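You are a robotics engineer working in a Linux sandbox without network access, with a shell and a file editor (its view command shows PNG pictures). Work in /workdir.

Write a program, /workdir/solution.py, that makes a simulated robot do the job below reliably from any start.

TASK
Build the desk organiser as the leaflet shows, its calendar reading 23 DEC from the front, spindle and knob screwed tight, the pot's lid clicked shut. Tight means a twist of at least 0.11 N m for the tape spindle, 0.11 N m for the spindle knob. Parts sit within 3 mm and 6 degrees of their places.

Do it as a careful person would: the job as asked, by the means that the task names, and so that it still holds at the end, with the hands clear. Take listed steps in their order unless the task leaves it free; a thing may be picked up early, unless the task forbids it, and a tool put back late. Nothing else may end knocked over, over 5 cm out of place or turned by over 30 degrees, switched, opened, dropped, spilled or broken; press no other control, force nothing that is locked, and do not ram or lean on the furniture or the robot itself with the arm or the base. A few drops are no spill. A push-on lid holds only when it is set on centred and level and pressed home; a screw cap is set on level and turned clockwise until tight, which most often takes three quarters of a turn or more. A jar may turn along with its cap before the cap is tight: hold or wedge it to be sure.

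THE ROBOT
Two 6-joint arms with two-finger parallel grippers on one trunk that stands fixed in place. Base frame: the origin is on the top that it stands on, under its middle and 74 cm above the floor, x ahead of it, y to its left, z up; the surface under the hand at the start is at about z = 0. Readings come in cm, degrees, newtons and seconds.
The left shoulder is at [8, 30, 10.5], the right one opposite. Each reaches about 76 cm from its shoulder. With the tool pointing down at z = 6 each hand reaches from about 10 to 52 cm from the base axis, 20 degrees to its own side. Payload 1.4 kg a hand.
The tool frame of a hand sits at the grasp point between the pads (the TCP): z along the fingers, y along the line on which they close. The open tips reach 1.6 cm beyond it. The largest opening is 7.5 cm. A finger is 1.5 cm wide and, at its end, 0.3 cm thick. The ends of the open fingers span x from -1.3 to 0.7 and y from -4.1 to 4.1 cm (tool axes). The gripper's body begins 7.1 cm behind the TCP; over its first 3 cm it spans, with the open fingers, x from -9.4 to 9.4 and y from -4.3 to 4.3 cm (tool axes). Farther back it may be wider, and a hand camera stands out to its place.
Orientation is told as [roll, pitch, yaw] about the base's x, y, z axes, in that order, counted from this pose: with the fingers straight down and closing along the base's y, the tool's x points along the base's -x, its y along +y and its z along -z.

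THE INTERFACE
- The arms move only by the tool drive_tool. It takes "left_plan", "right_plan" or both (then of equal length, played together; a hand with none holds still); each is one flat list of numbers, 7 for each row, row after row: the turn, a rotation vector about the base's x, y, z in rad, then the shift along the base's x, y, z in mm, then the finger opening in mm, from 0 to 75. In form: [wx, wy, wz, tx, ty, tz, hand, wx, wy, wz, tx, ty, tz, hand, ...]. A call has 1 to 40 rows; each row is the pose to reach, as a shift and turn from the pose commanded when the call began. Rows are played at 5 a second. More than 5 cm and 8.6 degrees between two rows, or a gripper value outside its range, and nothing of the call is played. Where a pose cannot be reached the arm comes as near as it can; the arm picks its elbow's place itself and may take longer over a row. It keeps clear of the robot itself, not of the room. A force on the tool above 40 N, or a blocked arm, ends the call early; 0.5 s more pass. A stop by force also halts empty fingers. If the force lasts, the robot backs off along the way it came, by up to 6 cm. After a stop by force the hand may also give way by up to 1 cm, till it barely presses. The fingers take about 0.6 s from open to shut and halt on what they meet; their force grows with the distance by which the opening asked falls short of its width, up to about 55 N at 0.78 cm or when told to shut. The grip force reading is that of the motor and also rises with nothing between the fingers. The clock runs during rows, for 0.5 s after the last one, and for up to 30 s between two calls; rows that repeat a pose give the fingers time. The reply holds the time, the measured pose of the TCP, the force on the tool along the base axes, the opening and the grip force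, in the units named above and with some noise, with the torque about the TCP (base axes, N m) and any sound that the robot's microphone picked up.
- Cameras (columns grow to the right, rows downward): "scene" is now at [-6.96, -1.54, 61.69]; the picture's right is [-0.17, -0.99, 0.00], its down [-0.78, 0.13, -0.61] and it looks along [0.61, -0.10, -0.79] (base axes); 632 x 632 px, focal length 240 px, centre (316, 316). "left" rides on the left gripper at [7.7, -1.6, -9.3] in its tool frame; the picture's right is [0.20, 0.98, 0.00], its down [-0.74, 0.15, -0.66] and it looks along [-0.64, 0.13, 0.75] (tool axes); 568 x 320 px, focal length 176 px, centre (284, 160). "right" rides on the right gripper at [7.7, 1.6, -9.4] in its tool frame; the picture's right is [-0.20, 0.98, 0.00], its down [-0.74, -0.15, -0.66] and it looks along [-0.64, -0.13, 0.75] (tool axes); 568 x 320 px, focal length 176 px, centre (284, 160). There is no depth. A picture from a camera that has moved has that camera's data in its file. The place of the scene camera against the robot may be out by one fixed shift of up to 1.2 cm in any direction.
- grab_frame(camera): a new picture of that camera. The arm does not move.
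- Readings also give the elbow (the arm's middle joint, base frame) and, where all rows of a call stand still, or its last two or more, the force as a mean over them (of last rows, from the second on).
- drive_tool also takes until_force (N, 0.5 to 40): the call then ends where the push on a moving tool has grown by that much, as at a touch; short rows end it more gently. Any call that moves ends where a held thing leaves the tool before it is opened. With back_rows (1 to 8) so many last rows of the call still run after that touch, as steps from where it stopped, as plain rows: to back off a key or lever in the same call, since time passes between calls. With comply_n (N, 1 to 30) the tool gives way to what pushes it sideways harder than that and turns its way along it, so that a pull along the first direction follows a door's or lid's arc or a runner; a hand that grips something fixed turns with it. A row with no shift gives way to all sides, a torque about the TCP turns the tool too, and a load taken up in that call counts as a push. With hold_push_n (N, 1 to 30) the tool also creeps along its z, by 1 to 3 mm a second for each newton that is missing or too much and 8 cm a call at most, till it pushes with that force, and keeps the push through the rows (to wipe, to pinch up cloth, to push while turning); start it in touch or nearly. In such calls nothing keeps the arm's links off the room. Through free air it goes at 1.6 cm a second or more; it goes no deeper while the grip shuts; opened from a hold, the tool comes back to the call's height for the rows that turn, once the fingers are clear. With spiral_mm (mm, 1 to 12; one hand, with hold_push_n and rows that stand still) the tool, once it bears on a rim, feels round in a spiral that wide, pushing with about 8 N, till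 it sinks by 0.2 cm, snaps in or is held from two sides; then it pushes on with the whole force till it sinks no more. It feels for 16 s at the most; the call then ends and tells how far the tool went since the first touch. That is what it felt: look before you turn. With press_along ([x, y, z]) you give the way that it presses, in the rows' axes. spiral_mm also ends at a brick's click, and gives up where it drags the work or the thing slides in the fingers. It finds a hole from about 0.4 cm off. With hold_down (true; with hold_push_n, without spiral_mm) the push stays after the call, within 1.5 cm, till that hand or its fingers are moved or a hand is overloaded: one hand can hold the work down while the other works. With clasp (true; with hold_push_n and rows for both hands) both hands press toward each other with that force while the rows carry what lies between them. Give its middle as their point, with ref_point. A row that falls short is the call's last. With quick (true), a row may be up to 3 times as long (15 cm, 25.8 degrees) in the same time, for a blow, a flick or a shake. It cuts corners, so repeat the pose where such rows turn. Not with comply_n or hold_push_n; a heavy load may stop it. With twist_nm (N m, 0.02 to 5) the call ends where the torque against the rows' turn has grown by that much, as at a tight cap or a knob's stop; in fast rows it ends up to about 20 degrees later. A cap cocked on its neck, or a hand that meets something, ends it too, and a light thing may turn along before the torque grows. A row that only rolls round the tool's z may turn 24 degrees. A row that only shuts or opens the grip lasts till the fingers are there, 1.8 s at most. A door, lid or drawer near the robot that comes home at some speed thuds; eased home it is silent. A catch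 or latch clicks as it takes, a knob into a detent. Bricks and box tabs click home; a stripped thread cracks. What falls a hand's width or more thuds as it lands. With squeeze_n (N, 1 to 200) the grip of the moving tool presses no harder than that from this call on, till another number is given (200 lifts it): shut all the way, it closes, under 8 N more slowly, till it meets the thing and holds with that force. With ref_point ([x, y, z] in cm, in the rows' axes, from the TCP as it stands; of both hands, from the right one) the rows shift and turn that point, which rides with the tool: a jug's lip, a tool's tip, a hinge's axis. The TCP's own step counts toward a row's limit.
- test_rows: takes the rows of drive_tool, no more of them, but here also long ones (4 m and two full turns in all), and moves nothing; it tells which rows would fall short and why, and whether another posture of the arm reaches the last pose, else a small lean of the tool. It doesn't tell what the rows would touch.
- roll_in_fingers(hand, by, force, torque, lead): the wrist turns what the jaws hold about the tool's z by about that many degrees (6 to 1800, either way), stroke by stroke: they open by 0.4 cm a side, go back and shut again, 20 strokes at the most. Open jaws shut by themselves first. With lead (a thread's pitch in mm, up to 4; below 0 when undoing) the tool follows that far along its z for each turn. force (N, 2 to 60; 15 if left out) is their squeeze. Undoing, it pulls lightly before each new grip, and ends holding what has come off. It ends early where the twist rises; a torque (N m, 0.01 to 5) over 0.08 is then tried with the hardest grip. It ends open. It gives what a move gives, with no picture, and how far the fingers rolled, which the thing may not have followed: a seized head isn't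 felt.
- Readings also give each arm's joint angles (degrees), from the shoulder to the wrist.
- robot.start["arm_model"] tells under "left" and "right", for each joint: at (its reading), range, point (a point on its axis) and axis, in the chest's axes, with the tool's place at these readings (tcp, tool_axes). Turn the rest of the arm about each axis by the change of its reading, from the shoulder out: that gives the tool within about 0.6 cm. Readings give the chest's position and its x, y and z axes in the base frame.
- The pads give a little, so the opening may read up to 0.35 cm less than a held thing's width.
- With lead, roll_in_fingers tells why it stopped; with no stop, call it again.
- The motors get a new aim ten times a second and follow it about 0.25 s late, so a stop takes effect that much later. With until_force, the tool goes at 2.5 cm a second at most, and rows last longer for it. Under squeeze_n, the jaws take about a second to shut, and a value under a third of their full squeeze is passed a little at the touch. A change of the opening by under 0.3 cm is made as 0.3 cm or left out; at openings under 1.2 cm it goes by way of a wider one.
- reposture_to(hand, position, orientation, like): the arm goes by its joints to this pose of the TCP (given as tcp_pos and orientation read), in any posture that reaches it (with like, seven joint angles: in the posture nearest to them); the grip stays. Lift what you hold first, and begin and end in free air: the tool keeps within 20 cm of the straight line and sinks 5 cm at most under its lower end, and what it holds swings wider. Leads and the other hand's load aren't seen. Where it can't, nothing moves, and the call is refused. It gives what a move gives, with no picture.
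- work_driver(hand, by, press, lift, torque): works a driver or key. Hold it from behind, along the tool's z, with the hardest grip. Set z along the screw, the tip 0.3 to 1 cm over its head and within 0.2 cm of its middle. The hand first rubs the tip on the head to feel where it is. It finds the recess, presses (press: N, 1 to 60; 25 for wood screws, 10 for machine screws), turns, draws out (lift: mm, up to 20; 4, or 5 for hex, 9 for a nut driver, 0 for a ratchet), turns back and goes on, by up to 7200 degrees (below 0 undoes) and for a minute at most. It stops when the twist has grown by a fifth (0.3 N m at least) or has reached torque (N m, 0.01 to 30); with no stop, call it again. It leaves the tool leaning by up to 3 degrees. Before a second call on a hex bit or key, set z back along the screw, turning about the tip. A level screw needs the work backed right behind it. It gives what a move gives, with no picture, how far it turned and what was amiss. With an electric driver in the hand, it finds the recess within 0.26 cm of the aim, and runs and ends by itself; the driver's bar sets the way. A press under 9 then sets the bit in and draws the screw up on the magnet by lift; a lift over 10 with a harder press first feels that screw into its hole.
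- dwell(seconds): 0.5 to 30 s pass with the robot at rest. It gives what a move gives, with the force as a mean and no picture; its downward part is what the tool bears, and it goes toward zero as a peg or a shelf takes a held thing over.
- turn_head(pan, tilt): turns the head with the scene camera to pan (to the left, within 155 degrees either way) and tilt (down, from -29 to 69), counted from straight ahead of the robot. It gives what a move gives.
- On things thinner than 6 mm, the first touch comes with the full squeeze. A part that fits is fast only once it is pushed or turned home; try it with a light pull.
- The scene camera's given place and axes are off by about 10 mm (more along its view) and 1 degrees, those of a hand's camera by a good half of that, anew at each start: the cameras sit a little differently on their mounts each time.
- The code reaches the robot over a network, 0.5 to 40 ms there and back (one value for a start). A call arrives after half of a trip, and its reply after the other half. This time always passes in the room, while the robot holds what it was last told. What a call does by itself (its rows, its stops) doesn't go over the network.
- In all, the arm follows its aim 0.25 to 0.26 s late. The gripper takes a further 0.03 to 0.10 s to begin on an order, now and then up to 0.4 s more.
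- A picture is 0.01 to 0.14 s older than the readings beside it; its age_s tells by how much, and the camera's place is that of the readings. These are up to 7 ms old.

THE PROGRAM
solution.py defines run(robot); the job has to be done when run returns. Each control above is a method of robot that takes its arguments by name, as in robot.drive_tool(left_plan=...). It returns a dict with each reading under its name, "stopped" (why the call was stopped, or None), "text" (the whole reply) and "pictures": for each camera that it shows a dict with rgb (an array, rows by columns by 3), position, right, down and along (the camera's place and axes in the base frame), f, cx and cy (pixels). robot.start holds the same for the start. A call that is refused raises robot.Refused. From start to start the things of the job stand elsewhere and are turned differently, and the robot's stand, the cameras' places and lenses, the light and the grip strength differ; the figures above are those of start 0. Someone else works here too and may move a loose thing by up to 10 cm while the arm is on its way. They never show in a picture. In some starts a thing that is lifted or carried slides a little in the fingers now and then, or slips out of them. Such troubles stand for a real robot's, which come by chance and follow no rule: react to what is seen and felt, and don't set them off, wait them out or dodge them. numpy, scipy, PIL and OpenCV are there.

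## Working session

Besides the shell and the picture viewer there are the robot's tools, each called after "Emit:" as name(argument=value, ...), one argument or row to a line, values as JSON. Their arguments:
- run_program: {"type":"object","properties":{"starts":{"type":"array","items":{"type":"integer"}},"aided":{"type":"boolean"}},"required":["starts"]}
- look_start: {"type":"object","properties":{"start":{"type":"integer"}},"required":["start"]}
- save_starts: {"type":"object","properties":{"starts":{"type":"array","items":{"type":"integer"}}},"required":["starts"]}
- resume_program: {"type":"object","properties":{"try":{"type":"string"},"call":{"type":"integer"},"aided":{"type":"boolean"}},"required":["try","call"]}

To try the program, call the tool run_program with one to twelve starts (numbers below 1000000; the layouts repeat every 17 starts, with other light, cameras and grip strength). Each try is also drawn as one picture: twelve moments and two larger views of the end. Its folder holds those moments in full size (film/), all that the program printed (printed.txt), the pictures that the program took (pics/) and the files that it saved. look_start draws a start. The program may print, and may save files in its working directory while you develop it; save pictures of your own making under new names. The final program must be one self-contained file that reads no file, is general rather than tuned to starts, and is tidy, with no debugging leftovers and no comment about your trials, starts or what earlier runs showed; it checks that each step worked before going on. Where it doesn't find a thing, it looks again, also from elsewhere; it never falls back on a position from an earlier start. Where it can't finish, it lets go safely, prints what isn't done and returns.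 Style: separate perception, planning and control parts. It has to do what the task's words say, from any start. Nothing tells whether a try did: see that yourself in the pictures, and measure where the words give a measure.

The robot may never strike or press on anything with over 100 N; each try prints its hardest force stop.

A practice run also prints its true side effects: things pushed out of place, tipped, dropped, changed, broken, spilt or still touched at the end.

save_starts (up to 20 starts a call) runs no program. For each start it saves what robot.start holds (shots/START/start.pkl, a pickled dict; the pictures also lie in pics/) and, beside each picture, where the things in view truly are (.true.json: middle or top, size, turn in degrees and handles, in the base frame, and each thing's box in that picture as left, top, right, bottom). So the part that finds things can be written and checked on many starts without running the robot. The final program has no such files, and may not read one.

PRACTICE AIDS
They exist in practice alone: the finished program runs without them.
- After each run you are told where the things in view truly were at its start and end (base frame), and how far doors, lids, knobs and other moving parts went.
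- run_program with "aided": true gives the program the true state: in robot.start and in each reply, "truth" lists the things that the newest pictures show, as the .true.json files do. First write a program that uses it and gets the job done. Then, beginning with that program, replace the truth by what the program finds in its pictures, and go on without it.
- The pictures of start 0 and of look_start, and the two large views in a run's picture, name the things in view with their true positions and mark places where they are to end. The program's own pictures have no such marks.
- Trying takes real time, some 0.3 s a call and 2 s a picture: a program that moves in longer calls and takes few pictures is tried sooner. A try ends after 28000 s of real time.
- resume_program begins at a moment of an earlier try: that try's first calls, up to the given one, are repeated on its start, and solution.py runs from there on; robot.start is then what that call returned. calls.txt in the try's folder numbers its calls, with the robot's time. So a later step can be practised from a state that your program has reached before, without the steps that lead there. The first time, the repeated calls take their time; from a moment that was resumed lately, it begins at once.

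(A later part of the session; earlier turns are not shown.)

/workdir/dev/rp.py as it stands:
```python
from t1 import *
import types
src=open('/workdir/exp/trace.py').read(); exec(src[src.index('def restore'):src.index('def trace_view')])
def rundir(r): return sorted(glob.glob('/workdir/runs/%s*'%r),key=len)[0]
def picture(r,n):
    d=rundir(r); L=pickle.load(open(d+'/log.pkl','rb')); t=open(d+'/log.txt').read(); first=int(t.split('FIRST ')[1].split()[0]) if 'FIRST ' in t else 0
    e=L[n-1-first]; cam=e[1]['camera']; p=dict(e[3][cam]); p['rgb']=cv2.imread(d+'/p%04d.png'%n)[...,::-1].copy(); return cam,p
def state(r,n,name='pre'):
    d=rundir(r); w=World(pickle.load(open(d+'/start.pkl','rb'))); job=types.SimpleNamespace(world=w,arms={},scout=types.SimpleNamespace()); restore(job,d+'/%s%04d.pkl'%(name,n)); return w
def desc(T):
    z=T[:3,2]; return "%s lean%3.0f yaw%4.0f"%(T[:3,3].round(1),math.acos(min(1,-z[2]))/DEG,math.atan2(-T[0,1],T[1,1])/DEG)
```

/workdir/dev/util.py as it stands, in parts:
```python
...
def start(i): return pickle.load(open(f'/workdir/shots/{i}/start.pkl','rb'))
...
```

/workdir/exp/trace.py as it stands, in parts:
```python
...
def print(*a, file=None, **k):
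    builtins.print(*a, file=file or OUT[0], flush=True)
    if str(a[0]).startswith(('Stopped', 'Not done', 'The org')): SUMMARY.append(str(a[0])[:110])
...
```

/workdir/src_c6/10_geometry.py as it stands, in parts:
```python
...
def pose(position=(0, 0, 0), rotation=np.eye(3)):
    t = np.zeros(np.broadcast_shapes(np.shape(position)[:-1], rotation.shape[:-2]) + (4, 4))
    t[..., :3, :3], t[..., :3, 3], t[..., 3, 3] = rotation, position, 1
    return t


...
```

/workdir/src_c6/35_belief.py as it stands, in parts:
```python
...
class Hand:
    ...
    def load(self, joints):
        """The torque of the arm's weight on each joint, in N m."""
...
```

```bash
cd /workdir; grep -n "look\|MOVE\|SETB\|pick\|view" runs/019_start41/log.txt | cut -c1-150 | sed -n 1,40p; cd dev; python3 - <<'E'
from rp import *
for f in sorted(glob.glob(rundir('019_start41')+'/pre*.pkl'))[2:18]:
    n=int(f[-8:-4]); w=state('019_start41',n); t=w.things['teal cup']; print(n,t.known,t.sure,t.pose[:3,3].round(1),desc(w.hands['right'].pose))
E
```

```text
1:  look 7 scene spindle:missing, pink roll:missing, green roll:missing, blue roll:missing, knob?, teal divider?, orange divider?, yellow divider?, wh
2:  view spindle [ 20.  -51.    2.5] right
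3:  look 9 right spindle:missing, blue roll:missing, knob?, teal divider?, orange divider?, yellow divider?, white divider?, teal cube?:illegible, ora
4:  view lid [ 24.65 -45.6    2.06] right
5:  look 11 right knob?, teal divider?, orange divider?, yellow divider?, white divider?, teal cube?:illegible, orange cube?:illegible, month bar?:ill
6:  view pot [ 24.57 -39.36   2.39] right
7:  look 13 right knob?, teal divider?, orange divider?, yellow divider?, white divider?, teal cube?:illegible, orange cube?:illegible, month bar?:ill
8:  view orange cup [ 17.74 -40.08   3.24] right
9:  look 15 right knob?, teal divider?, orange divider?, yellow divider?, white divider?, teal cube?:illegible, orange cube?:illegible, month bar?:ill
10:  view month bar [18.23 18.29  3.01] right
11:  look 17 right knob?, orange divider?, yellow divider?, month bar:illegible
12:  view knob [17.43 18.49  2.92] right
13:  look 19 right knob:missing, orange divider?, yellow divider?, month bar:illegible
14:  view yellow divider [17.65 31.25  3.65] left
15:  look 22 left knob:missing, yellow divider?, month bar:illegible
16:  view yellow divider [17.79 31.28  3.65] left
17:  look 24 left knob:missing, month bar:illegible
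18:  view knob [ 23.  -51.    2.5] right
19:  look 27 right month bar:illegible
20:MOVE call 27 cpu 7 spindle right [ 24.6 -51.9   4.6] lean0 yaw-150 -> [ 21.2 -28.7   5.8] lean0 yaw34 seat
21:  look 29 right month bar:illegible
22:  pick spindle seen True [ 0.01  0.   -0.01] [-0.05 -0.14  0.  ]
29:  look 35 right month bar:illegible
32:  look 37 right month bar:illegible
38:  look 41 right month bar:illegible
42:  look 44 right month bar:illegible
45:  look 48 right month bar:illegible
48:  look 52 right month bar:illegible
51:  look 56 right month bar:illegible
54:  look 60 right month bar:illegible
57:  look 64 right month bar:illegible
60:  look 68 right month bar:illegible
63:  look 72 right month bar:illegible
66:  look 76 right month bar:illegible
69:  look 80 right month bar:illegible
72:  look 84 right month bar:illegible
7 False False [0. 0. 0.] [  6. -56.  17.] lean  8 yaw -90
9 True False [ 31.  -54.1   5.3] [ 20.  -51.   15.5] lean 14 yaw -60
11 True True [ 31.2 -53.9   5.3] [ 24.7 -45.7  15.6] lean 14 yaw -45
13 True True [ 31.1 -54.    5.3] [ 24.5 -39.3  15.4] lean 14 yaw -30
15 True True [ 31.2 -54.1   5.3] [ 17.7 -40.1  15.5] lean 28 yaw -60
17 True True [ 31.2 -54.1   5.3] [18.  13.3 15.5] lean 28 yaw  89
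19 True True [ 31.2 -54.1   5.3] [17.1 13.6 15.4] lean 28 yaw  90
22 True True [ 31.2 -54.1   5.3] [  5.7 -55.8  17. ] lean  9 yaw -90
24 True True [ 31.2 -54.1   5.3] [  5.7 -55.8  17. ] lean  9 yaw -90
27 True True [ 31.2 -54.1   5.3] [ 22.8 -50.9  15.5] lean 28 yaw -15
29 True True [ 31.1 -54.1   5.3] [ 24.6 -51.8   9.5] lean  0 yaw-150
35 True True [ 31.2 -54.1   5.3] [ 21.2 -28.6   8.6] lean  0 yaw  34
37 True True [ 31.1 -54.2   5.3] [ 21.4 -28.9   7. ] lean  0 yaw  34
41 True True [ 31.1 -54.2   5.3] [ 21.2 -28.8   6.2] lean  1 yaw  34
44 True True [ 31.1 -54.2   5.3] [ 21.1 -28.8   6.4] lean  1 yaw 130
48 True True [ 31.1 -54.2   5.3] [ 21.1 -28.8   6.3] lean  0 yaw 130
```

```bash
cd /workdir/dev; python3 - <<'E'
from rp import *
S=pickle.load(open(rundir('019_start41')+'/start.pkl','rb')); a=S['pictures']['scene']['rgb']; b=picture('019_start41',7)[1]['rgb']
print(S['right_tcp_pos'],S['left_tcp_pos'])
cv2.imwrite('/workdir/v/a.png',cv2.resize(np.hstack([a[220:480,330:632],b[220:480,330:632]]),None,fx=2,fy=2)[...,::-1])
E
```

```text
[39.71, -29.74, 11.8] [39.65, 29.62, 10.9]
```

View /workdir/v/a.png

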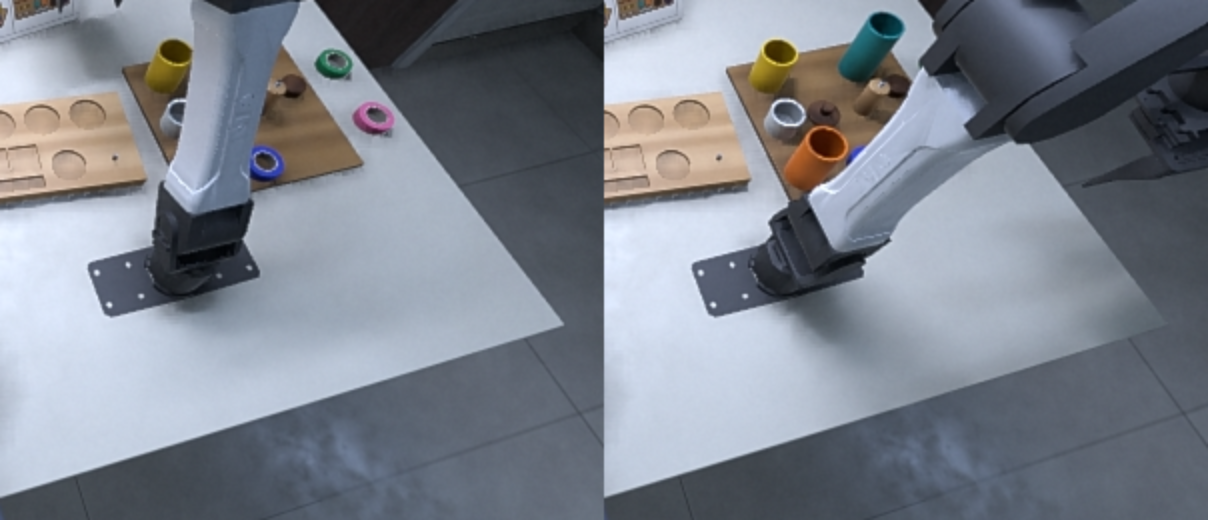

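Emit:
run_program(
  starts=[34,52,37,38,39,40,58,43,44,48,54,69],
)

```text
start 34: the program ran to its end; ended at 1093 s after 465 calls; force stops 0; side effects: none; picture: runs/020_start34/film.png
truly, at the start (base frame, cm): organiser base middle [28.4, -18.3, 1.5], turned -89.0 degrees; letter divider middle [34.8, 32.1, 2.9], turned -94.0 degrees; letter divider middle [23.7, 33.0, 3.7], turned -94.0 degrees; letter divider middle [40.4, 31.7, 4.4], turned -94.0 degrees; letter divider middle [29.2, 32.5, 5.2], turned -94.0 degrees; pencil cup middle [39.3, -48.5, 5.3], turned 90.0 degrees; pencil cup middle [42.1, -60.5, 4.6], turned 132.0 degrees; pencil cup middle [39.3, -40.5, 3.8], turned 90.0 degrees; date cube middle [40.3, -12.2, 1.8], turned -155.0 degrees; date cube middle [30.5, 19.4, 3.4], turned -4.0 degrees; month bar middle [23.1, 20.0, 3.1], turned -94.0 degrees; clip pot middle [31.5, -39.2, 2.4], turned 90.0 degrees; tape roll middle [20.5, -54.0, 1.6], turned -178.0 degrees; tape roll middle [21.1, -43.1, 1.6], turned 99.0 degrees; tape roll middle [29.9, -65.0, 0.8], turned -1.0 degrees; clip pot lid middle [31.5, -45.4, 2.1], turned 90.0 degrees
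truly, at the end (base frame, cm): organiser base middle [27.9, -18.8, 1.5], turned -92.0 degrees; letter divider middle [23.4, -8.1, 3.3], turned 89.0 degrees; letter divider middle [26.5, -8.2, 4.1], turned 88.0 degrees; letter divider middle [29.7, -8.3, 4.8], turned 88.0 degrees; letter divider middle [32.9, -8.4, 5.6], turned 88.0 degrees; pencil cup middle [31.7, -17.3, 5.9], turned -53.0 degrees; pencil cup middle [31.5, -23.5, 5.2], turned -160.0 degrees; pencil cup middle [31.4, -29.7, 4.4], turned 118.0 degrees; date cube middle [26.2, -15.9, 3.3], turned -92.0 degrees; date cube middle [26.0, -19.9, 3.3], turned -92.0 degrees; month bar middle [22.4, -17.8, 2.2], turned -92.0 degrees; clip pot middle [24.1, -25.3, 3.0], turned -71.0 degrees; tape roll middle [23.8, -31.2, 2.8], turned -140.0 degrees; tape roll middle [23.9, -31.2, 4.3], turned 156.0 degrees; tape roll middle [23.9, -31.2, 5.8], turned 167.0 degrees; clip pot lid middle [24.1, -25.3, 5.3], turned -133.0 degrees
calls 465 t 1092 rubs 5; 109 something has moved; The organiser is built.

start 52: the program ran to its end; ended at 1313 s after 559 calls; force stops 0; side effects: none; picture: runs/020_start52/film.png
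truly, at the start (base frame, cm): organiser base middle [27.5, -17.0, 1.5], turned -90.0 degrees; letter divider middle [34.3, 32.0, 2.9], turned -90.0 degrees; letter divider middle [23.1, 32.0, 3.7], turned -90.0 degrees; letter divider middle [39.9, 32.0, 4.4], turned -90.0 degrees; letter divider middle [28.7, 32.0, 5.2], turned -90.0 degrees; pencil cup middle [49.7, -57.4, 2.4], turned 86.0 degrees; pencil cup middle [21.2, -59.7, 4.6], turned 95.0 degrees; pencil cup middle [39.3, -34.9, 3.6], turned -65.0 degrees; date cube middle [43.1, 8.7, 1.8], turned 159.0 degrees; date cube middle [31.0, 19.0, 3.4], turned 0.0 degrees; month bar middle [23.5, 19.0, 3.1], turned -90.0 degrees; clip pot middle [31.5, -39.2, 2.4], turned 90.0 degrees; tape roll middle [43.4, -64.8, 0.8], turned 67.0 degrees; tape roll middle [23.7, -40.5, 1.6], turned 90.0 degrees; tape roll middle [40.1, -48.4, 1.6], turned 90.0 degrees; clip pot lid middle [31.5, -45.4, 2.1], turned 90.0 degrees
truly, at the end (base frame, cm): organiser base middle [26.8, -18.2, 1.5], turned -94.0 degrees; letter divider middle [22.7, -7.4, 3.3], turned -94.0 degrees; letter divider middle [25.9, -7.6, 4.1], turned 86.0 degrees; letter divider middle [29.1, -7.8, 4.8], turned 86.0 degrees; letter divider middle [32.3, -8.0, 5.6], turned 86.0 degrees; pencil cup middle [30.6, -17.0, 5.9], turned 58.0 degrees; pencil cup middle [30.2, -23.2, 5.2], turned -13.0 degrees; pencil cup middle [29.7, -29.4, 4.4], turned 148.0 degrees; date cube middle [25.2, -15.3, 3.3], turned -94.0 degrees; date cube middle [24.8, -19.2, 3.3], turned -94.0 degrees; month bar middle [21.4, -17.0, 2.2], turned -94.0 degrees; clip pot middle [22.7, -24.5, 3.0], turned -105.0 degrees; tape roll middle [22.2, -30.6, 2.8], turned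 152.0 degrees; tape roll middle [22.3, -30.6, 4.3], turned -115.0 degrees; tape roll middle [22.3, -30.4, 5.8], turned -115.0 degrees; clip pot lid middle [22.7, -24.5, 5.3], turned 145.0 degrees
calls 559 t 1312 rubs 3; 68 spindle was not found; The organiser is built.

start 37: the program ran to its end; ended at 1159 s after 496 calls; force stops 0; side effects: none; picture: runs/020_start37/film.png
truly, at the start (base frame, cm): organiser base middle [30.3, -16.2, 1.5], turned -93.0 degrees; letter divider middle [34.3, 32.0, 2.9], turned -90.0 degrees; letter divider middle [23.1, 32.0, 3.7], turned -90.0 degrees; letter divider middle [39.9, 32.0, 4.4], turned -90.0 degrees; letter divider middle [28.7, 32.0, 5.2], turned -90.0 degrees; pencil cup middle [48.3, -54.4, 2.4], turned -91.0 degrees; pencil cup middle [27.2, -66.8, 3.8], turned -57.0 degrees; pencil cup middle [38.5, -40.8, 3.8], turned 87.0 degrees; date cube middle [46.6, 20.1, 1.8], turned 124.0 degrees; date cube middle [31.0, 19.0, 3.4], turned 0.0 degrees; month bar middle [23.5, 19.0, 3.1], turned -90.0 degrees; clip pot middle [30.8, -39.1, 2.4], turned 87.0 degrees; tape roll middle [22.0, -55.9, 1.6], turned 87.0 degrees; tape roll middle [21.0, -39.5, 1.6], turned -94.0 degrees; tape roll middle [42.2, -58.3, 1.3], turned -104.0 degrees; clip pot lid middle [30.4, -45.3, 2.1], turned 87.0 degrees
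truly, at the end (base frame, cm): organiser base middle [30.3, -16.7, 1.5], turned -93.0 degrees; letter divider middle [26.1, -5.9, 3.3], turned 87.0 degrees; letter divider middle [29.3, -6.2, 4.1], turned -93.0 degrees; letter divider middle [32.5, -6.3, 4.8], turned 87.0 degrees; letter divider middle [35.7, -6.5, 5.6], turned 87.0 degrees; pencil cup middle [34.3, -15.5, 5.9], turned -178.0 degrees; pencil cup middle [34.0, -21.9, 5.5], turned 42.0 degrees; pencil cup middle [38.4, -40.8, 3.8], turned 87.0 degrees; date cube middle [28.7, -13.8, 3.3], turned -93.0 degrees; date cube middle [28.5, -17.8, 3.3], turned -93.0 degrees; month bar middle [24.9, -15.6, 2.2], turned -93.0 degrees; clip pot middle [26.4, -23.2, 3.0], turned -76.0 degrees; tape roll middle [26.1, -29.0, 2.8], turned -146.0 degrees; tape roll middle [26.0, -29.0, 4.3], turned -37.0 degrees; tape roll middle [26.1, -29.1, 5.8], turned 152.0 degrees; clip pot lid middle [26.4, -23.2, 5.3], turned -176.0 degrees
calls 496 t 1159 rubs 6; o its pla; 492 there is no way to take orange cup to its pla; 492 there is no way to take orange cup to its pla; 492 there is no way to take orange cup to its pla; 492 there is no way to take orange cup to its pla; 492 there is no way to take orange cup to its pla; 492 there is no way to take orange cup to its pla; 492 there is no way to take orange cup to its pla; Stopped: the orange cup could not be fitted: there is no way to take the orange cup to its place.; Not done: orange cup, yellow cup.

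start 38: the program ran to its end; ended at 1163 s after 488 calls; force stops 0; side effects: none; picture: runs/020_start38/film.png
truly, at the start (base frame, cm): organiser base middle [29.3, -18.0, 1.5], turned -88.0 degrees; letter divider middle [32.0, 33.2, 2.9], turned -85.0 degrees; letter divider middle [20.8, 32.3, 3.7], turned -85.0 degrees; letter divider middle [37.6, 33.7, 4.4], turned -85.0 degrees; letter divider middle [26.4, 32.8, 5.2], turned -85.0 degrees; pencil cup middle [22.2, -55.3, 5.3], turned -133.0 degrees; pencil cup middle [41.8, -48.2, 4.6], turned 97.0 degrees; pencil cup middle [40.5, -39.1, 3.8], turned 79.0 degrees; date cube middle [45.4, 14.3, 1.8], turned 82.0 degrees; date cube middle [29.7, 20.0, 3.4], turned 5.0 degrees; month bar middle [22.2, 19.4, 3.1], turned -85.0 degrees; clip pot middle [31.5, -39.2, 2.4], turned 90.0 degrees; tape roll middle [36.6, -65.7, 0.8], turned -26.0 degrees; tape roll middle [20.7, -45.0, 1.6], turned 103.0 degrees; tape roll middle [25.2, -65.2, 0.8], turned -152.0 degrees; clip pot lid middle [31.5, -45.4, 2.1], turned 90.0 degrees
truly, at the end (base frame, cm): organiser base middle [29.1, -18.3, 1.5], turned -88.0 degrees; letter divider middle [24.1, -7.9, 3.3], turned 92.0 degrees; letter divider middle [27.3, -7.9, 4.1], turned 91.0 degrees; letter divider middle [30.5, -7.8, 4.8], turned 92.0 degrees; letter divider middle [33.7, -7.7, 5.6], turned 91.0 degrees; pencil cup middle [32.9, -16.7, 5.9], turned -120.0 degrees; pencil cup middle [33.1, -22.9, 5.2], turned -52.0 degrees; pencil cup middle [33.3, -29.2, 4.4], turned 41.0 degrees; date cube middle [27.3, -15.6, 3.3], turned -88.0 degrees; date cube middle [27.3, -19.6, 3.3], turned -88.0 degrees; month bar middle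 [23.7, -17.7, 2.2], turned -88.0 degrees; clip pot middle [25.7, -25.0, 3.0], turned -98.0 degrees; tape roll middle [25.8, -31.0, 2.8], turned 126.0 degrees; tape roll middle [25.9, -30.9, 4.3], turned 104.0 degrees; tape roll middle [25.8, -31.0, 5.8], turned -159.0 degrees; clip pot lid middle [25.7, -25.0, 5.3], turned -158.0 degrees
calls 488 t 1163 rubs 1; 298 something has moved; The organiser is built.

start 39: the program ran to its end; ended at 901 s after 358 calls; force stops 0; side effects: none; picture: runs/020_start39/film.png
truly, at the start (base frame, cm): organiser base middle [31.0, -16.0, 1.5], turned -83.0 degrees; letter divider middle [32.7, 32.7, 2.9], turned -88.0 degrees; letter divider middle [21.5, 32.4, 3.7], turned -88.0 degrees; letter divider middle [38.3, 32.9, 4.4], turned -88.0 degrees; letter divider middle [27.1, 32.6, 5.2], turned -88.0 degrees; pencil cup middle [21.2, -55.0, 5.3], turned -9.0 degrees; pencil cup middle [39.4, -52.0, 4.6], turned 158.0 degrees; pencil cup middle [37.6, -38.8, 3.8], turned 108.0 degrees; date cube middle [36.6, 25.1, 3.4], turned 96.0 degrees; date cube middle [29.8, 19.6, 3.4], turned 2.0 degrees; month bar middle [22.3, 19.4, 3.1], turned -88.0 degrees; clip pot middle [28.3, -38.9, 2.4], turned 90.0 degrees; tape roll middle [20.4, -65.8, 0.8], turned -42.0 degrees; tape roll middle [20.1, -48.3, 1.6], turned 178.0 degrees; tape roll middle [38.9, -65.1, 0.8], turned 131.0 degrees; clip pot lid middle [28.3, -45.1, 2.1], turned 90.0 degrees
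truly, at the end (base frame, cm): organiser base middle [31.0, -16.4, 1.5], turned -84.0 degrees; letter divider middle [25.1, -6.5, 3.3], turned 96.0 degrees; letter divider middle [28.3, -6.1, 4.1], turned 97.0 degrees; letter divider middle [31.4, -5.7, 4.8], turned 96.0 degrees; letter divider middle [34.6, -5.4, 5.6], turned 96.0 degrees; pencil cup middle [29.1, -56.0, 5.3], turned -9.0 degrees; pencil cup middle [39.4, -52.0, 4.6], turned 158.0 degrees; pencil cup middle [37.6, -38.8, 3.8], turned 108.0 degrees; date cube middle [27.4, -14.0, 3.9], turned -84.0 degrees; date cube middle [29.3, -17.7, 3.3], turned -84.0 degrees; month bar middle [22.2, 19.4, 3.1], turned -88.0 degrees; clip pot middle [28.3, -38.9, 2.4], turned 90.0 degrees; tape roll middle [28.8, -29.2, 2.8], turned 93.0 degrees; tape roll middle [28.8, -29.2, 4.3], turned -47.0 degrees; tape roll middle [28.9, -29.4, 5.8], turned -63.0 degrees; clip pot lid middle [28.3, -45.1, 2.1], turned 90.0 degrees
calls 358 t 901 rubs 3; y to take month bar to its plac; 357 there is no way to take month bar to its plac; 357 there is no way to take month bar to its plac; 357 there is no way to take month bar to its plac; 357 there is no way to take month bar to its plac; 357 there is no way to take month bar to its plac; 357 there is no way to take month bar to its plac; Stopped: the month bar could not be fitted: there is no way to take the month bar to its place.; Not done: month bar, pot, lid, teal cup, orange cup, yellow cup.

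start 40: the program ran to its end; ended at 1034 s after 458 calls; force stops 0; side effects: none; picture: runs/020_start40/film.png
truly, at the start (base frame, cm): organiser base middle [29.8, -17.6, 1.5], turned -86.0 degrees; letter divider middle [33.6, 32.2, 2.9], turned -90.0 degrees; letter divider middle [22.4, 32.2, 3.7], turned -90.0 degrees; letter divider middle [39.2, 32.3, 4.4], turned -90.0 degrees; letter divider middle [28.0, 32.2, 5.2], turned -90.0 degrees; pencil cup middle [25.9, -64.6, 4.5], turned -34.0 degrees; pencil cup middle [44.8, -59.7, 4.2], turned -138.0 degrees; pencil cup middle [42.8, -34.3, 3.5], turned -71.0 degrees; date cube middle [49.3, 21.6, 1.8], turned -63.0 degrees; date cube middle [30.4, 19.2, 3.4], turned 0.0 degrees; month bar middle [22.9, 19.2, 3.1], turned -90.0 degrees; clip pot middle [31.5, -39.2, 2.4], turned 90.0 degrees; tape roll middle [23.9, -48.5, 1.6], turned 57.0 degrees; tape roll middle [40.8, -47.8, 1.6], turned 42.0 degrees; clip pot lid middle [31.5, -45.4, 2.1], turned 90.0 degrees; tape spindle middle [31.5, -51.6, 3.8], turned 90.0 degrees
truly, at the end (base frame, cm): organiser base middle [29.3, -18.0, 1.5], turned -88.0 degrees; letter divider middle [24.2, -7.6, 3.3], turned 92.0 degrees; letter divider middle [27.3, -7.5, 4.1], turned 92.0 degrees; letter divider middle [30.6, -7.4, 4.8], turned 92.0 degrees; letter divider middle [33.7, -7.3, 5.6], turned 92.0 degrees; pencil cup middle [33.1, -16.4, 5.9], turned -140.0 degrees; pencil cup middle [33.3, -22.6, 5.2], turned -56.0 degrees; pencil cup middle [33.5, -28.8, 4.4], turned 152.0 degrees; date cube middle [27.5, -15.2, 3.3], turned -88.0 degrees; date cube middle [27.5, -19.3, 3.3], turned -88.0 degrees; month bar middle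 [23.9, -17.4, 2.2], turned -88.0 degrees; clip pot middle [26.0, -24.8, 3.0], turned 115.0 degrees; tape roll middle [26.2, -30.6, 2.8], turned 111.0 degrees; tape roll middle [26.2, -30.7, 4.3], turned 6.0 degrees; tape roll middle [26.3, -30.7, 5.8], turned 126.0 degrees; clip pot lid middle [26.0, -24.8, 5.3], turned 144.0 degrees
calls 458 t 1033 rubs 2; The organiser is built.

start 58: the program ran to its end; ended at 808 s after 339 calls; force stops 0; side effects: none; picture: runs/020_start58/film.png
truly, at the start (base frame, cm): organiser base middle [26.2, -15.9, 1.5], turned -96.0 degrees; letter divider middle [29.3, 32.0, 2.9], turned -90.0 degrees; letter divider middle [18.1, 32.0, 3.7], turned -90.0 degrees; letter divider middle [34.9, 32.0, 4.4], turned -90.0 degrees; letter divider middle [23.7, 32.0, 5.2], turned -90.0 degrees; pencil cup middle [32.4, -48.0, 5.3], turned 90.0 degrees; pencil cup middle [32.5, -40.0, 3.8], turned 90.0 degrees; date cube middle [42.6, 25.0, 1.8], turned 57.0 degrees; date cube middle [26.0, 19.0, 3.4], turned 0.0 degrees; month bar middle [18.5, 19.0, 3.1], turned -90.0 degrees; clip pot middle [24.7, -38.7, 2.4], turned 90.0 degrees; tape roll middle [19.1, -65.7, 0.8], turned -166.0 degrees; tape roll middle [29.1, -65.8, 0.8], turned 123.0 degrees; tape roll middle [16.0, -46.6, 1.6], turned -177.0 degrees; clip pot lid middle [24.6, -44.9, 2.1], turned 90.0 degrees; tape spindle middle [24.6, -51.1, 3.8], turned 90.0 degrees
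truly, at the end (base frame, cm): organiser base middle [25.9, -16.2, 1.5], turned -97.0 degrees; letter divider middle [18.0, 31.9, 3.7], turned -90.0 degrees; letter divider middle [28.8, -5.9, 4.8], turned 83.0 degrees; letter divider middle [31.9, -6.3, 5.6], turned -97.0 degrees; pencil cup middle [32.4, -48.0, 5.3], turned 90.0 degrees; pencil cup middle [17.0, -38.3, 4.6], turned -50.0 degrees; pencil cup middle [32.5, -40.0, 3.8], turned 90.0 degrees; date cube middle [42.6, 25.0, 1.8], turned 57.0 degrees; date cube middle [25.9, 19.0, 3.4], turned 0.0 degrees; month bar middle [18.5, 19.0, 3.1], turned -90.0 degrees; clip pot middle [24.7, -38.7, 2.4], turned 90.0 degrees; tape roll middle [20.9, -28.2, 2.8], turned -51.0 degrees; tape roll middle [20.8, -28.2, 4.3], turned -123.0 degrees; tape roll middle [20.8, -28.3, 5.8], turned -122.0 degrees; clip pot lid middle [24.6, -44.9, 2.1], turned 90.0 degrees; spindle knob middle [20.8, -28.3, 7.8], turned -165.0 degrees
calls 339 t 808 rubs 6; ay to take yellow divider to its; 339 there is no way to take yellow divider to its; 339 there is no way to take yellow divider to its; 339 there is no way to take yellow divider to its; 339 there is no way to take yellow divider to its; 339 there is no way to take yellow divider to its; 339 there is no way to take yellow divider to its; 339 there is no way to take yellow divider to its; 339 there is no way to take yellow divider to its; 339 there is no way to take yellow divider to its; DEVSTOP

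start 43: the program ran to its end; ended at 1086 s after 465 calls; force stops 0; side effects: none; picture: runs/020_start43/film.png
truly, at the start (base frame, cm): organiser base middle [29.3, -16.4, 1.5], turned -94.0 degrees; letter divider middle [34.3, 32.0, 2.9], turned -90.0 degrees; letter divider middle [23.1, 32.0, 3.7], turned -90.0 degrees; letter divider middle [39.9, 32.0, 4.4], turned -90.0 degrees; letter divider middle [28.7, 32.0, 5.2], turned -90.0 degrees; pencil cup middle [38.1, -65.5, 4.5], turned 124.0 degrees; pencil cup middle [29.9, -66.0, 3.8], turned 9.0 degrees; pencil cup middle [23.3, -38.4, 3.8], turned 42.0 degrees; date cube middle [42.3, 16.1, 3.4], turned -9.0 degrees; date cube middle [31.0, 19.0, 3.4], turned 0.0 degrees; month bar middle [23.5, 19.0, 3.1], turned -90.0 degrees; clip pot middle [31.5, -39.2, 2.4], turned 90.0 degrees; tape roll middle [40.1, -52.6, 1.6], turned 170.0 degrees; tape roll middle [21.3, -64.8, 0.8], turned 155.0 degrees; tape roll middle [20.2, -49.7, 1.6], turned -116.0 degrees; clip pot lid middle [31.5, -45.4, 2.1], turned 90.0 degrees
truly, at the end (base frame, cm): organiser base middle [29.5, -16.9, 1.5], turned -94.0 degrees; letter divider middle [25.4, -6.1, 3.3], turned 86.0 degrees; letter divider middle [28.6, -6.3, 4.1], turned 86.0 degrees; letter divider middle [31.7, -6.6, 4.8], turned 86.0 degrees; letter divider middle [35.0, -6.8, 5.6], turned 86.0 degrees; pencil cup middle [33.4, -15.7, 5.9], turned -149.0 degrees; pencil cup middle [33.0, -21.8, 5.2], turned -104.0 degrees; pencil cup middle [32.5, -28.1, 4.4], turned -52.0 degrees; date cube middle [27.9, -14.0, 3.3], turned -94.0 degrees; date cube middle [27.6, -18.0, 3.3], turned -94.0 degrees; month bar middle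 [24.1, -15.8, 2.2], turned -94.0 degrees; clip pot middle [25.4, -23.3, 3.0], turned -154.0 degrees; tape roll middle [24.9, -29.2, 2.8], turned -101.0 degrees; tape roll middle [25.0, -29.2, 4.3], turned -48.0 degrees; tape roll middle [25.1, -29.3, 5.8], turned 31.0 degrees; clip pot lid middle [25.4, -23.3, 5.3], turned -173.0 degrees
calls 465 t 1085 rubs 1; 88 something has moved; The organiser is built.

start 44: the program ran to its end; ended at 1006 s after 407 calls; force stops 0; side effects: none; picture: runs/020_start44/film.png
truly, at the start (base frame, cm): organiser base middle [28.5, -18.0, 1.5], turned -90.0 degrees; letter divider middle [32.8, 32.0, 2.9], turned -91.0 degrees; letter divider middle [21.6, 32.2, 3.7], turned -91.0 degrees; letter divider middle [38.4, 31.9, 4.4], turned -91.0 degrees; letter divider middle [27.2, 32.1, 5.2], turned -91.0 degrees; pencil cup middle [39.6, -46.8, 5.3], turned -74.0 degrees; pencil cup middle [45.6, -57.8, 4.1], turned 78.0 degrees; pencil cup middle [44.1, -39.0, 3.6], turned 146.0 degrees; date cube middle [39.6, -9.2, 1.8], turned -112.0 degrees; date cube middle [29.2, 19.1, 3.4], turned -1.0 degrees; month bar middle [21.7, 19.2, 3.1], turned -91.0 degrees; clip pot middle [31.5, -39.2, 2.4], turned 90.0 degrees; tape roll middle [45.0, -65.6, 0.8], turned -147.0 degrees; tape roll middle [23.7, -40.5, 1.6], turned 90.0 degrees; tape roll middle [24.7, -57.8, 1.6], turned 17.0 degrees; clip pot lid middle [31.5, -45.4, 2.1], turned 90.0 degrees
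truly, at the end (base frame, cm): organiser base middle [29.3, -18.3, 1.5], turned -96.0 degrees; letter divider middle [25.7, -7.3, 3.3], turned 84.0 degrees; letter divider middle [28.9, -7.8, 4.1], turned 83.0 degrees; letter divider middle [32.1, -8.0, 4.8], turned 84.0 degrees; letter divider middle [35.0, -8.4, 5.6], turned 84.0 degrees; pencil cup middle [39.6, -46.8, 5.3], turned -74.0 degrees; pencil cup middle [45.6, -57.8, 4.1], turned 78.0 degrees; pencil cup middle [44.1, -39.0, 3.6], turned 146.0 degrees; date cube middle [29.2, 19.1, 3.4], turned -1.0 degrees; month bar middle [21.7, 19.2, 3.1], turned -91.0 degrees; clip pot middle [31.5, -39.2, 2.4], turned 90.0 degrees; tape roll middle [24.3, -30.5, 2.8], turned -82.0 degrees; tape roll middle [24.3, -30.4, 4.3], turned 124.0 degrees; tape roll middle [24.3, -30.4, 5.8], turned 160.0 degrees; clip pot lid middle [31.5, -45.4, 2.1], turned 90.0 degrees; spindle knob middle [24.3, -30.4, 7.8], turned 72.0 degrees
calls 407 t 1006 rubs 12;  not made out; 360 teal cube was not made out; 365 teal cube was not made out; 370 teal cube was not made out; 375 teal cube was not made out; 380 teal cube was not made out; 385 teal cube was not made out; 390 teal cube was not made out; 395 teal cube was not made out; 400 teal cube was not made out; 405 teal cube was not made out; Stopped: the teal cube could not be fitted: the teal cube was not made out.; Not done: teal cube, orange cube, month bar, pot, lid, teal cup, orange cup, yellow cup.

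start 48: the program ran to its end; ended at 1316 s after 581 calls; force stops 0; side effects: none; picture: runs/020_start48/film.png
truly, at the start (base frame, cm): organiser base middle [30.5, -17.4, 1.5], turned -90.0 degrees; letter divider middle [34.3, 32.0, 2.9], turned -90.0 degrees; letter divider middle [23.1, 32.0, 3.7], turned -90.0 degrees; letter divider middle [39.9, 32.0, 4.4], turned -90.0 degrees; letter divider middle [28.7, 32.0, 5.2], turned -90.0 degrees; pencil cup middle [39.3, -48.5, 5.3], turned 90.0 degrees; pencil cup middle [40.3, -63.1, 4.2], turned 158.0 degrees; pencil cup middle [42.4, -36.8, 3.8], turned -95.0 degrees; date cube middle [16.0, 15.1, 1.8], turned 35.0 degrees; date cube middle [31.0, 19.0, 3.4], turned 0.0 degrees; month bar middle [23.5, 19.0, 3.1], turned -90.0 degrees; clip pot middle [31.5, -39.2, 2.4], turned 90.0 degrees; tape roll middle [22.6, -66.3, 0.8], turned -32.0 degrees; tape roll middle [24.3, -38.8, 1.6], turned -53.0 degrees; tape roll middle [20.7, -50.1, 1.6], turned 61.0 degrees; clip pot lid middle [31.5, -45.4, 2.1], turned 90.0 degrees
truly, at the end (base frame, cm): organiser base middle [30.1, -18.0, 1.5], turned -92.0 degrees; letter divider middle [25.6, -7.4, 3.3], turned 88.0 degrees; letter divider middle [28.8, -7.4, 4.1], turned 88.0 degrees; letter divider middle [32.0, -7.6, 4.8], turned 88.0 degrees; letter divider middle [35.2, -7.7, 5.6], turned 88.0 degrees; pencil cup middle [33.9, -16.6, 5.9], turned 164.0 degrees; pencil cup middle [33.8, -22.9, 5.2], turned -75.0 degrees; pencil cup middle [33.6, -29.0, 4.4], turned 162.0 degrees; date cube middle [28.4, -15.1, 3.3], turned -92.0 degrees; date cube middle [28.2, -19.1, 3.3], turned -92.0 degrees; month bar middle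 [24.7, -17.1, 2.2], turned -92.0 degrees; clip pot middle [26.3, -24.5, 3.0], turned 96.0 degrees; tape roll middle [26.1, -30.5, 2.8], turned 56.0 degrees; tape roll middle [26.1, -30.5, 4.3], turned -107.0 degrees; tape roll middle [26.1, -30.5, 5.8], turned -141.0 degrees; clip pot lid middle [26.3, -24.5, 5.3], turned 37.0 degrees
calls 581 t 1316 rubs 6; 407 arm fell short; 408 arm fell short; 409 arm fell short; 467 something has moved; 475 something has moved; 483 something has moved; 491 something has moved; 522 yellow cup was not made out; The organiser is built.

start 54: the program ran to its end; ended at 1202 s after 534 calls; force stops 0; side effects: none; picture: runs/020_start54/film.png
truly, at the start (base frame, cm): organiser base middle [30.3, -16.2, 1.5], turned -93.0 degrees; letter divider middle [34.3, 32.0, 2.9], turned -90.0 degrees; letter divider middle [23.1, 32.0, 3.7], turned -90.0 degrees; letter divider middle [39.9, 32.0, 4.4], turned -90.0 degrees; letter divider middle [28.7, 32.0, 5.2], turned -90.0 degrees; pencil cup middle [48.3, -54.4, 2.4], turned -91.0 degrees; pencil cup middle [27.2, -66.8, 3.8], turned -57.0 degrees; pencil cup middle [38.5, -40.8, 3.8], turned 87.0 degrees; date cube middle [46.6, 20.1, 1.8], turned 124.0 degrees; date cube middle [31.0, 19.0, 3.4], turned 0.0 degrees; month bar middle [23.5, 19.0, 3.1], turned -90.0 degrees; clip pot middle [30.8, -39.1, 2.4], turned 87.0 degrees; tape roll middle [22.0, -55.9, 1.6], turned 87.0 degrees; tape roll middle [21.0, -39.5, 1.6], turned -94.0 degrees; tape roll middle [42.2, -58.3, 1.3], turned -104.0 degrees; clip pot lid middle [30.4, -45.3, 2.1], turned 87.0 degrees
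truly, at the end (base frame, cm): organiser base middle [30.1, -16.4, 1.5], turned -94.0 degrees; letter divider middle [26.1, -5.6, 3.3], turned 86.0 degrees; letter divider middle [29.3, -5.9, 4.1], turned 85.0 degrees; letter divider middle [32.5, -6.1, 4.8], turned 86.0 degrees; letter divider middle [35.7, -6.3, 5.6], turned 86.0 degrees; pencil cup middle [34.1, -15.2, 5.9], turned -179.0 degrees; pencil cup middle [33.6, -21.4, 5.2], turned 30.0 degrees; pencil cup middle [33.2, -27.5, 4.4], turned 104.0 degrees; date cube middle [28.6, -13.5, 3.3], turned -94.0 degrees; date cube middle [28.3, -17.5, 3.3], turned -94.0 degrees; month bar middle [24.8, -15.3, 2.2], turned -94.0 degrees; clip pot middle [26.1, -22.7, 3.0], turned -76.0 degrees; tape roll middle [25.6, -28.7, 2.8], turned 63.0 degrees; tape roll middle [25.5, -28.7, 4.3], turned -97.0 degrees; tape roll middle [25.6, -28.7, 5.8], turned -58.0 degrees; clip pot lid middle [26.1, -22.7, 5.3], turned 153.0 degrees
calls 534 t 1202 rubs 4; The organiser is built.

start 69: the program ran to its end; ended at 1124 s after 458 calls; force stops 0; side effects: none; picture: runs/020_start69/film.png
truly, at the start (base frame, cm): organiser base middle [27.5, -17.0, 1.5], turned -90.0 degrees; letter divider middle [34.3, 32.0, 2.9], turned -90.0 degrees; letter divider middle [23.1, 32.0, 3.7], turned -90.0 degrees; letter divider middle [39.9, 32.0, 4.4], turned -90.0 degrees; letter divider middle [28.7, 32.0, 5.2], turned -90.0 degrees; pencil cup middle [49.7, -57.4, 2.4], turned 86.0 degrees; pencil cup middle [21.2, -59.7, 4.6], turned 95.0 degrees; pencil cup middle [39.3, -34.9, 3.6], turned -65.0 degrees; date cube middle [43.1, 8.7, 1.8], turned 159.0 degrees; date cube middle [31.0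, 19.0, 3.4], turned 0.0 degrees; month bar middle [23.5, 19.0, 3.1], turned -90.0 degrees; clip pot middle [31.5, -39.2, 2.4], turned 90.0 degrees; tape roll middle [43.4, -64.8, 0.8], turned 67.0 degrees; tape roll middle [23.7, -40.5, 1.6], turned 90.0 degrees; tape roll middle [40.1, -48.4, 1.6], turned 90.0 degrees; clip pot lid middle [31.5, -45.4, 2.1], turned 90.0 degrees
truly, at the end (base frame, cm): organiser base middle [26.9, -17.4, 1.5], turned -92.0 degrees; letter divider middle [22.5, -6.8, 3.3], turned 88.0 degrees; letter divider middle [25.7, -6.9, 4.1], turned 88.0 degrees; letter divider middle [28.9, -7.0, 4.8], turned 88.0 degrees; letter divider middle [32.1, -7.2, 5.6], turned 88.0 degrees; pencil cup middle [30.7, -16.1, 5.9], turned 61.0 degrees; pencil cup middle [30.6, -22.3, 5.2], turned -8.0 degrees; pencil cup middle [30.3, -28.5, 4.4], turned 151.0 degrees; date cube middle [25.3, -14.6, 3.3], turned -92.0 degrees; date cube middle [25.1, -18.5, 3.3], turned -92.0 degrees; month bar middle [21.5, -16.5, 2.2], turned -92.0 degrees; clip pot middle [23.0, -23.9, 3.0], turned -124.0 degrees; tape roll middle [22.7, -29.9, 2.8], turned -57.0 degrees; tape roll middle [22.8, -29.9, 4.3], turned 157.0 degrees; tape roll middle [22.8, -29.9, 5.8], turned 47.0 degrees; clip pot lid middle [23.0, -23.9, 5.3], turned 157.0 degrees
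calls 458 t 1123 rubs 1; The organiser is built.
```

```bash
cd /workdir; L=runs/020_start39/log.txt; n=$(grep -n "MOVE.*teal cube" $L | head -1 | cut -d: -f1); sed -n "$n,\$p" $L | grep -v settle | cut -c1-170 | head -64
```

```text
MOVE call 297 cpu 29 teal cube left [37.2 24.5  4.7] lean5 yaw78 -> [ 28.6 -13.4   4.7] lean15 yaw-84 seat
  look 300 left month bar:illegible
  pick teal cube seen False [ 0.    0.04 -0.  ] [-0.01  0.    0.02]
  SETBACK the teal cube was not made out
  view teal cube [37.24 24.58  3.17] left
  look 303 left month bar:illegible
MOVE call 303 cpu 30 teal cube left [37.1 24.7  4.6] lean15 yaw95 -> [ 28.6 -13.4   4.7] lean15 yaw-84 seat
  look 305 left 
  pick teal cube seen True [0.01 0.1  0.12] [ 0.37 -0.19  0.34]
  gripped 3.52 3.6
  grasped None
  merits [0.5  0.43 0.   0.   0.3  0.   0.25]
  look 311 left 
  held True True [ 0.08 -0.01  0.03 -0.02  0.08  0.04] [0.05 0.09 3.17]
  lead [-1.  1.  0.]
  look 313 left 
  held True True [ 0.11  0.    0.01  0.12 -0.51  0.14] [0.09 0.07 0.65]
  probe 0.33 [ 0.11 -0.1   0.1 ]
  slid [-0.07  0.02 -0.02]
  probe 0.2 [ 0.   -0.11 -0.02]
  look 321 left 
  held True True [ 0.1   0.   -0.01  0.16 -0.84  0.12] [ 0.11  0.04 -0.05]
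  down True [ 0.11  0.04 -0.08]
  look 323 left 
  released True [ 0.   -0.    0.01] 0.13
MOVE call 323 cpu 35 orange cube left [30.  19.7  4.2] lean0 yaw1 -> [22.   7.   2.6] lean0 yaw-15 spot
  look 326 left 
  pick orange cube seen True [ 0.01  0.01 -0.  ] [ 0.02 -0.09 -0.  ]
  gripped 3.52 3.6
  grasped None
  look 334 left 
  held True True [ 0.09 -0.01 -0.   -0.11 -0.06  0.07] [-25.24  -4.47   0.68]
  look 338 left 
  released True [-25.4   -4.76  -1.56] 69.12
MOVE call 338 cpu 36 orange cube right [21.8  7.1  2.5] lean1 yaw-15 -> [ 29.  -17.8   4.1] lean0 yaw-85 seat
  look 341 right 
  pick orange cube seen True [ 0.01  0.02 -0.01] [ 0.02 -0.17 -0.02]
  gripped 3.52 3.6
  grasped None
  merits [0.22 0.16 0.14 0.13 0.12 0.19 0.17]
  look 348 right 
  held True True [-0.01 -0.    0.02  0.03  0.15 -0.1 ] [0.04 0.17 3.05]
  lead [1. 1. 0.]
  look 350 right 
  held True True [-0.02  0.    0.02  0.1   0.33 -0.16] [-0.05 -0.1   1.46]
  probe 0.33 [-0.1  -0.14  0.  ]
  slid [ 0.09  0.05 -0.06]
  probe 0.2 [-0.01 -0.03 -0.08]
  look 355 right 
  held True True [-0.02  0.    0.03  0.08  0.56 -0.09] [ 0.04 -0.03 -0.04]
  down True [ 0.04 -0.03 -0.06]
  look 357 right 
  released True [-0.    0.01 -0.02] 0.07
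  SETBACK there is no way to take the month bar to its place
  SETBACK there is no way to take the month bar to its place
  SETBACK there is no way to take the month bar to its place
  SETBACK there is no way to take the month bar to its place
  SETBACK there is no way to take the month bar to its place
  SETBACK there is no way to take the month bar to its place
  SETBACK there is no way to take the month bar to its place
  SETBACK there is no way to take the month bar to its place
  SETBACK there is no way to take the month bar to its place
  SETBACK there is no way to take the month bar to its place
  SETBACK there is no way to take the month bar to its place
```

```bash
cd /workdir; cat dev/ov.py | head -30; python3 dev/ov.py 020_start39 c 323 334 338 341 348 355 357 2>&1 | tail -3
```

```text
import sys,cv2,numpy as np,glob
# ov.py RUN calls... [c=crop] : sheet of overlay pictures
run=sorted(glob.glob('/workdir/runs/%s*'%sys.argv[1]),key=len)[0]; ims=[]; crop=False
for a in sys.argv[2:]:
    if a=='c': crop=True; continue
    if a=='f': crop=False; continue
    im=cv2.imread(run+'/o%04d.jpg'%int(a))
    if im is None: print('no',a); continue
    if im.shape[0]>700: im=cv2.resize(im[380:948,200:1210],(1136,640))
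    im=im[130:550,360:780] if crop else im
    im=cv2.resize(im,None,fx=1.2 if crop else .8,fy=1.2 if crop else .8,interpolation=cv2.INTER_AREA); cv2.putText(im,a,(5,20),0,.7,(0,255,255),2); ims.append(im)
rows=[[]]
for im in ims:
    if sum(x.shape[1] for x in rows[-1])+im.shape[1]>2030: rows.append([])
    rows[-1].append(im)
rows=[np.hstack([np.pad(x,((0,512-x.shape[0]),(0,0),(0,0))) for x in r]) for r in rows]; W=max(r.shape[1] for r in rows)
cv2.imwrite('/workdir/v/a.png',np.vstack([np.pad(r,((0,0),(0,W-r.shape[1]),(0,0))) for r in rows]))
```

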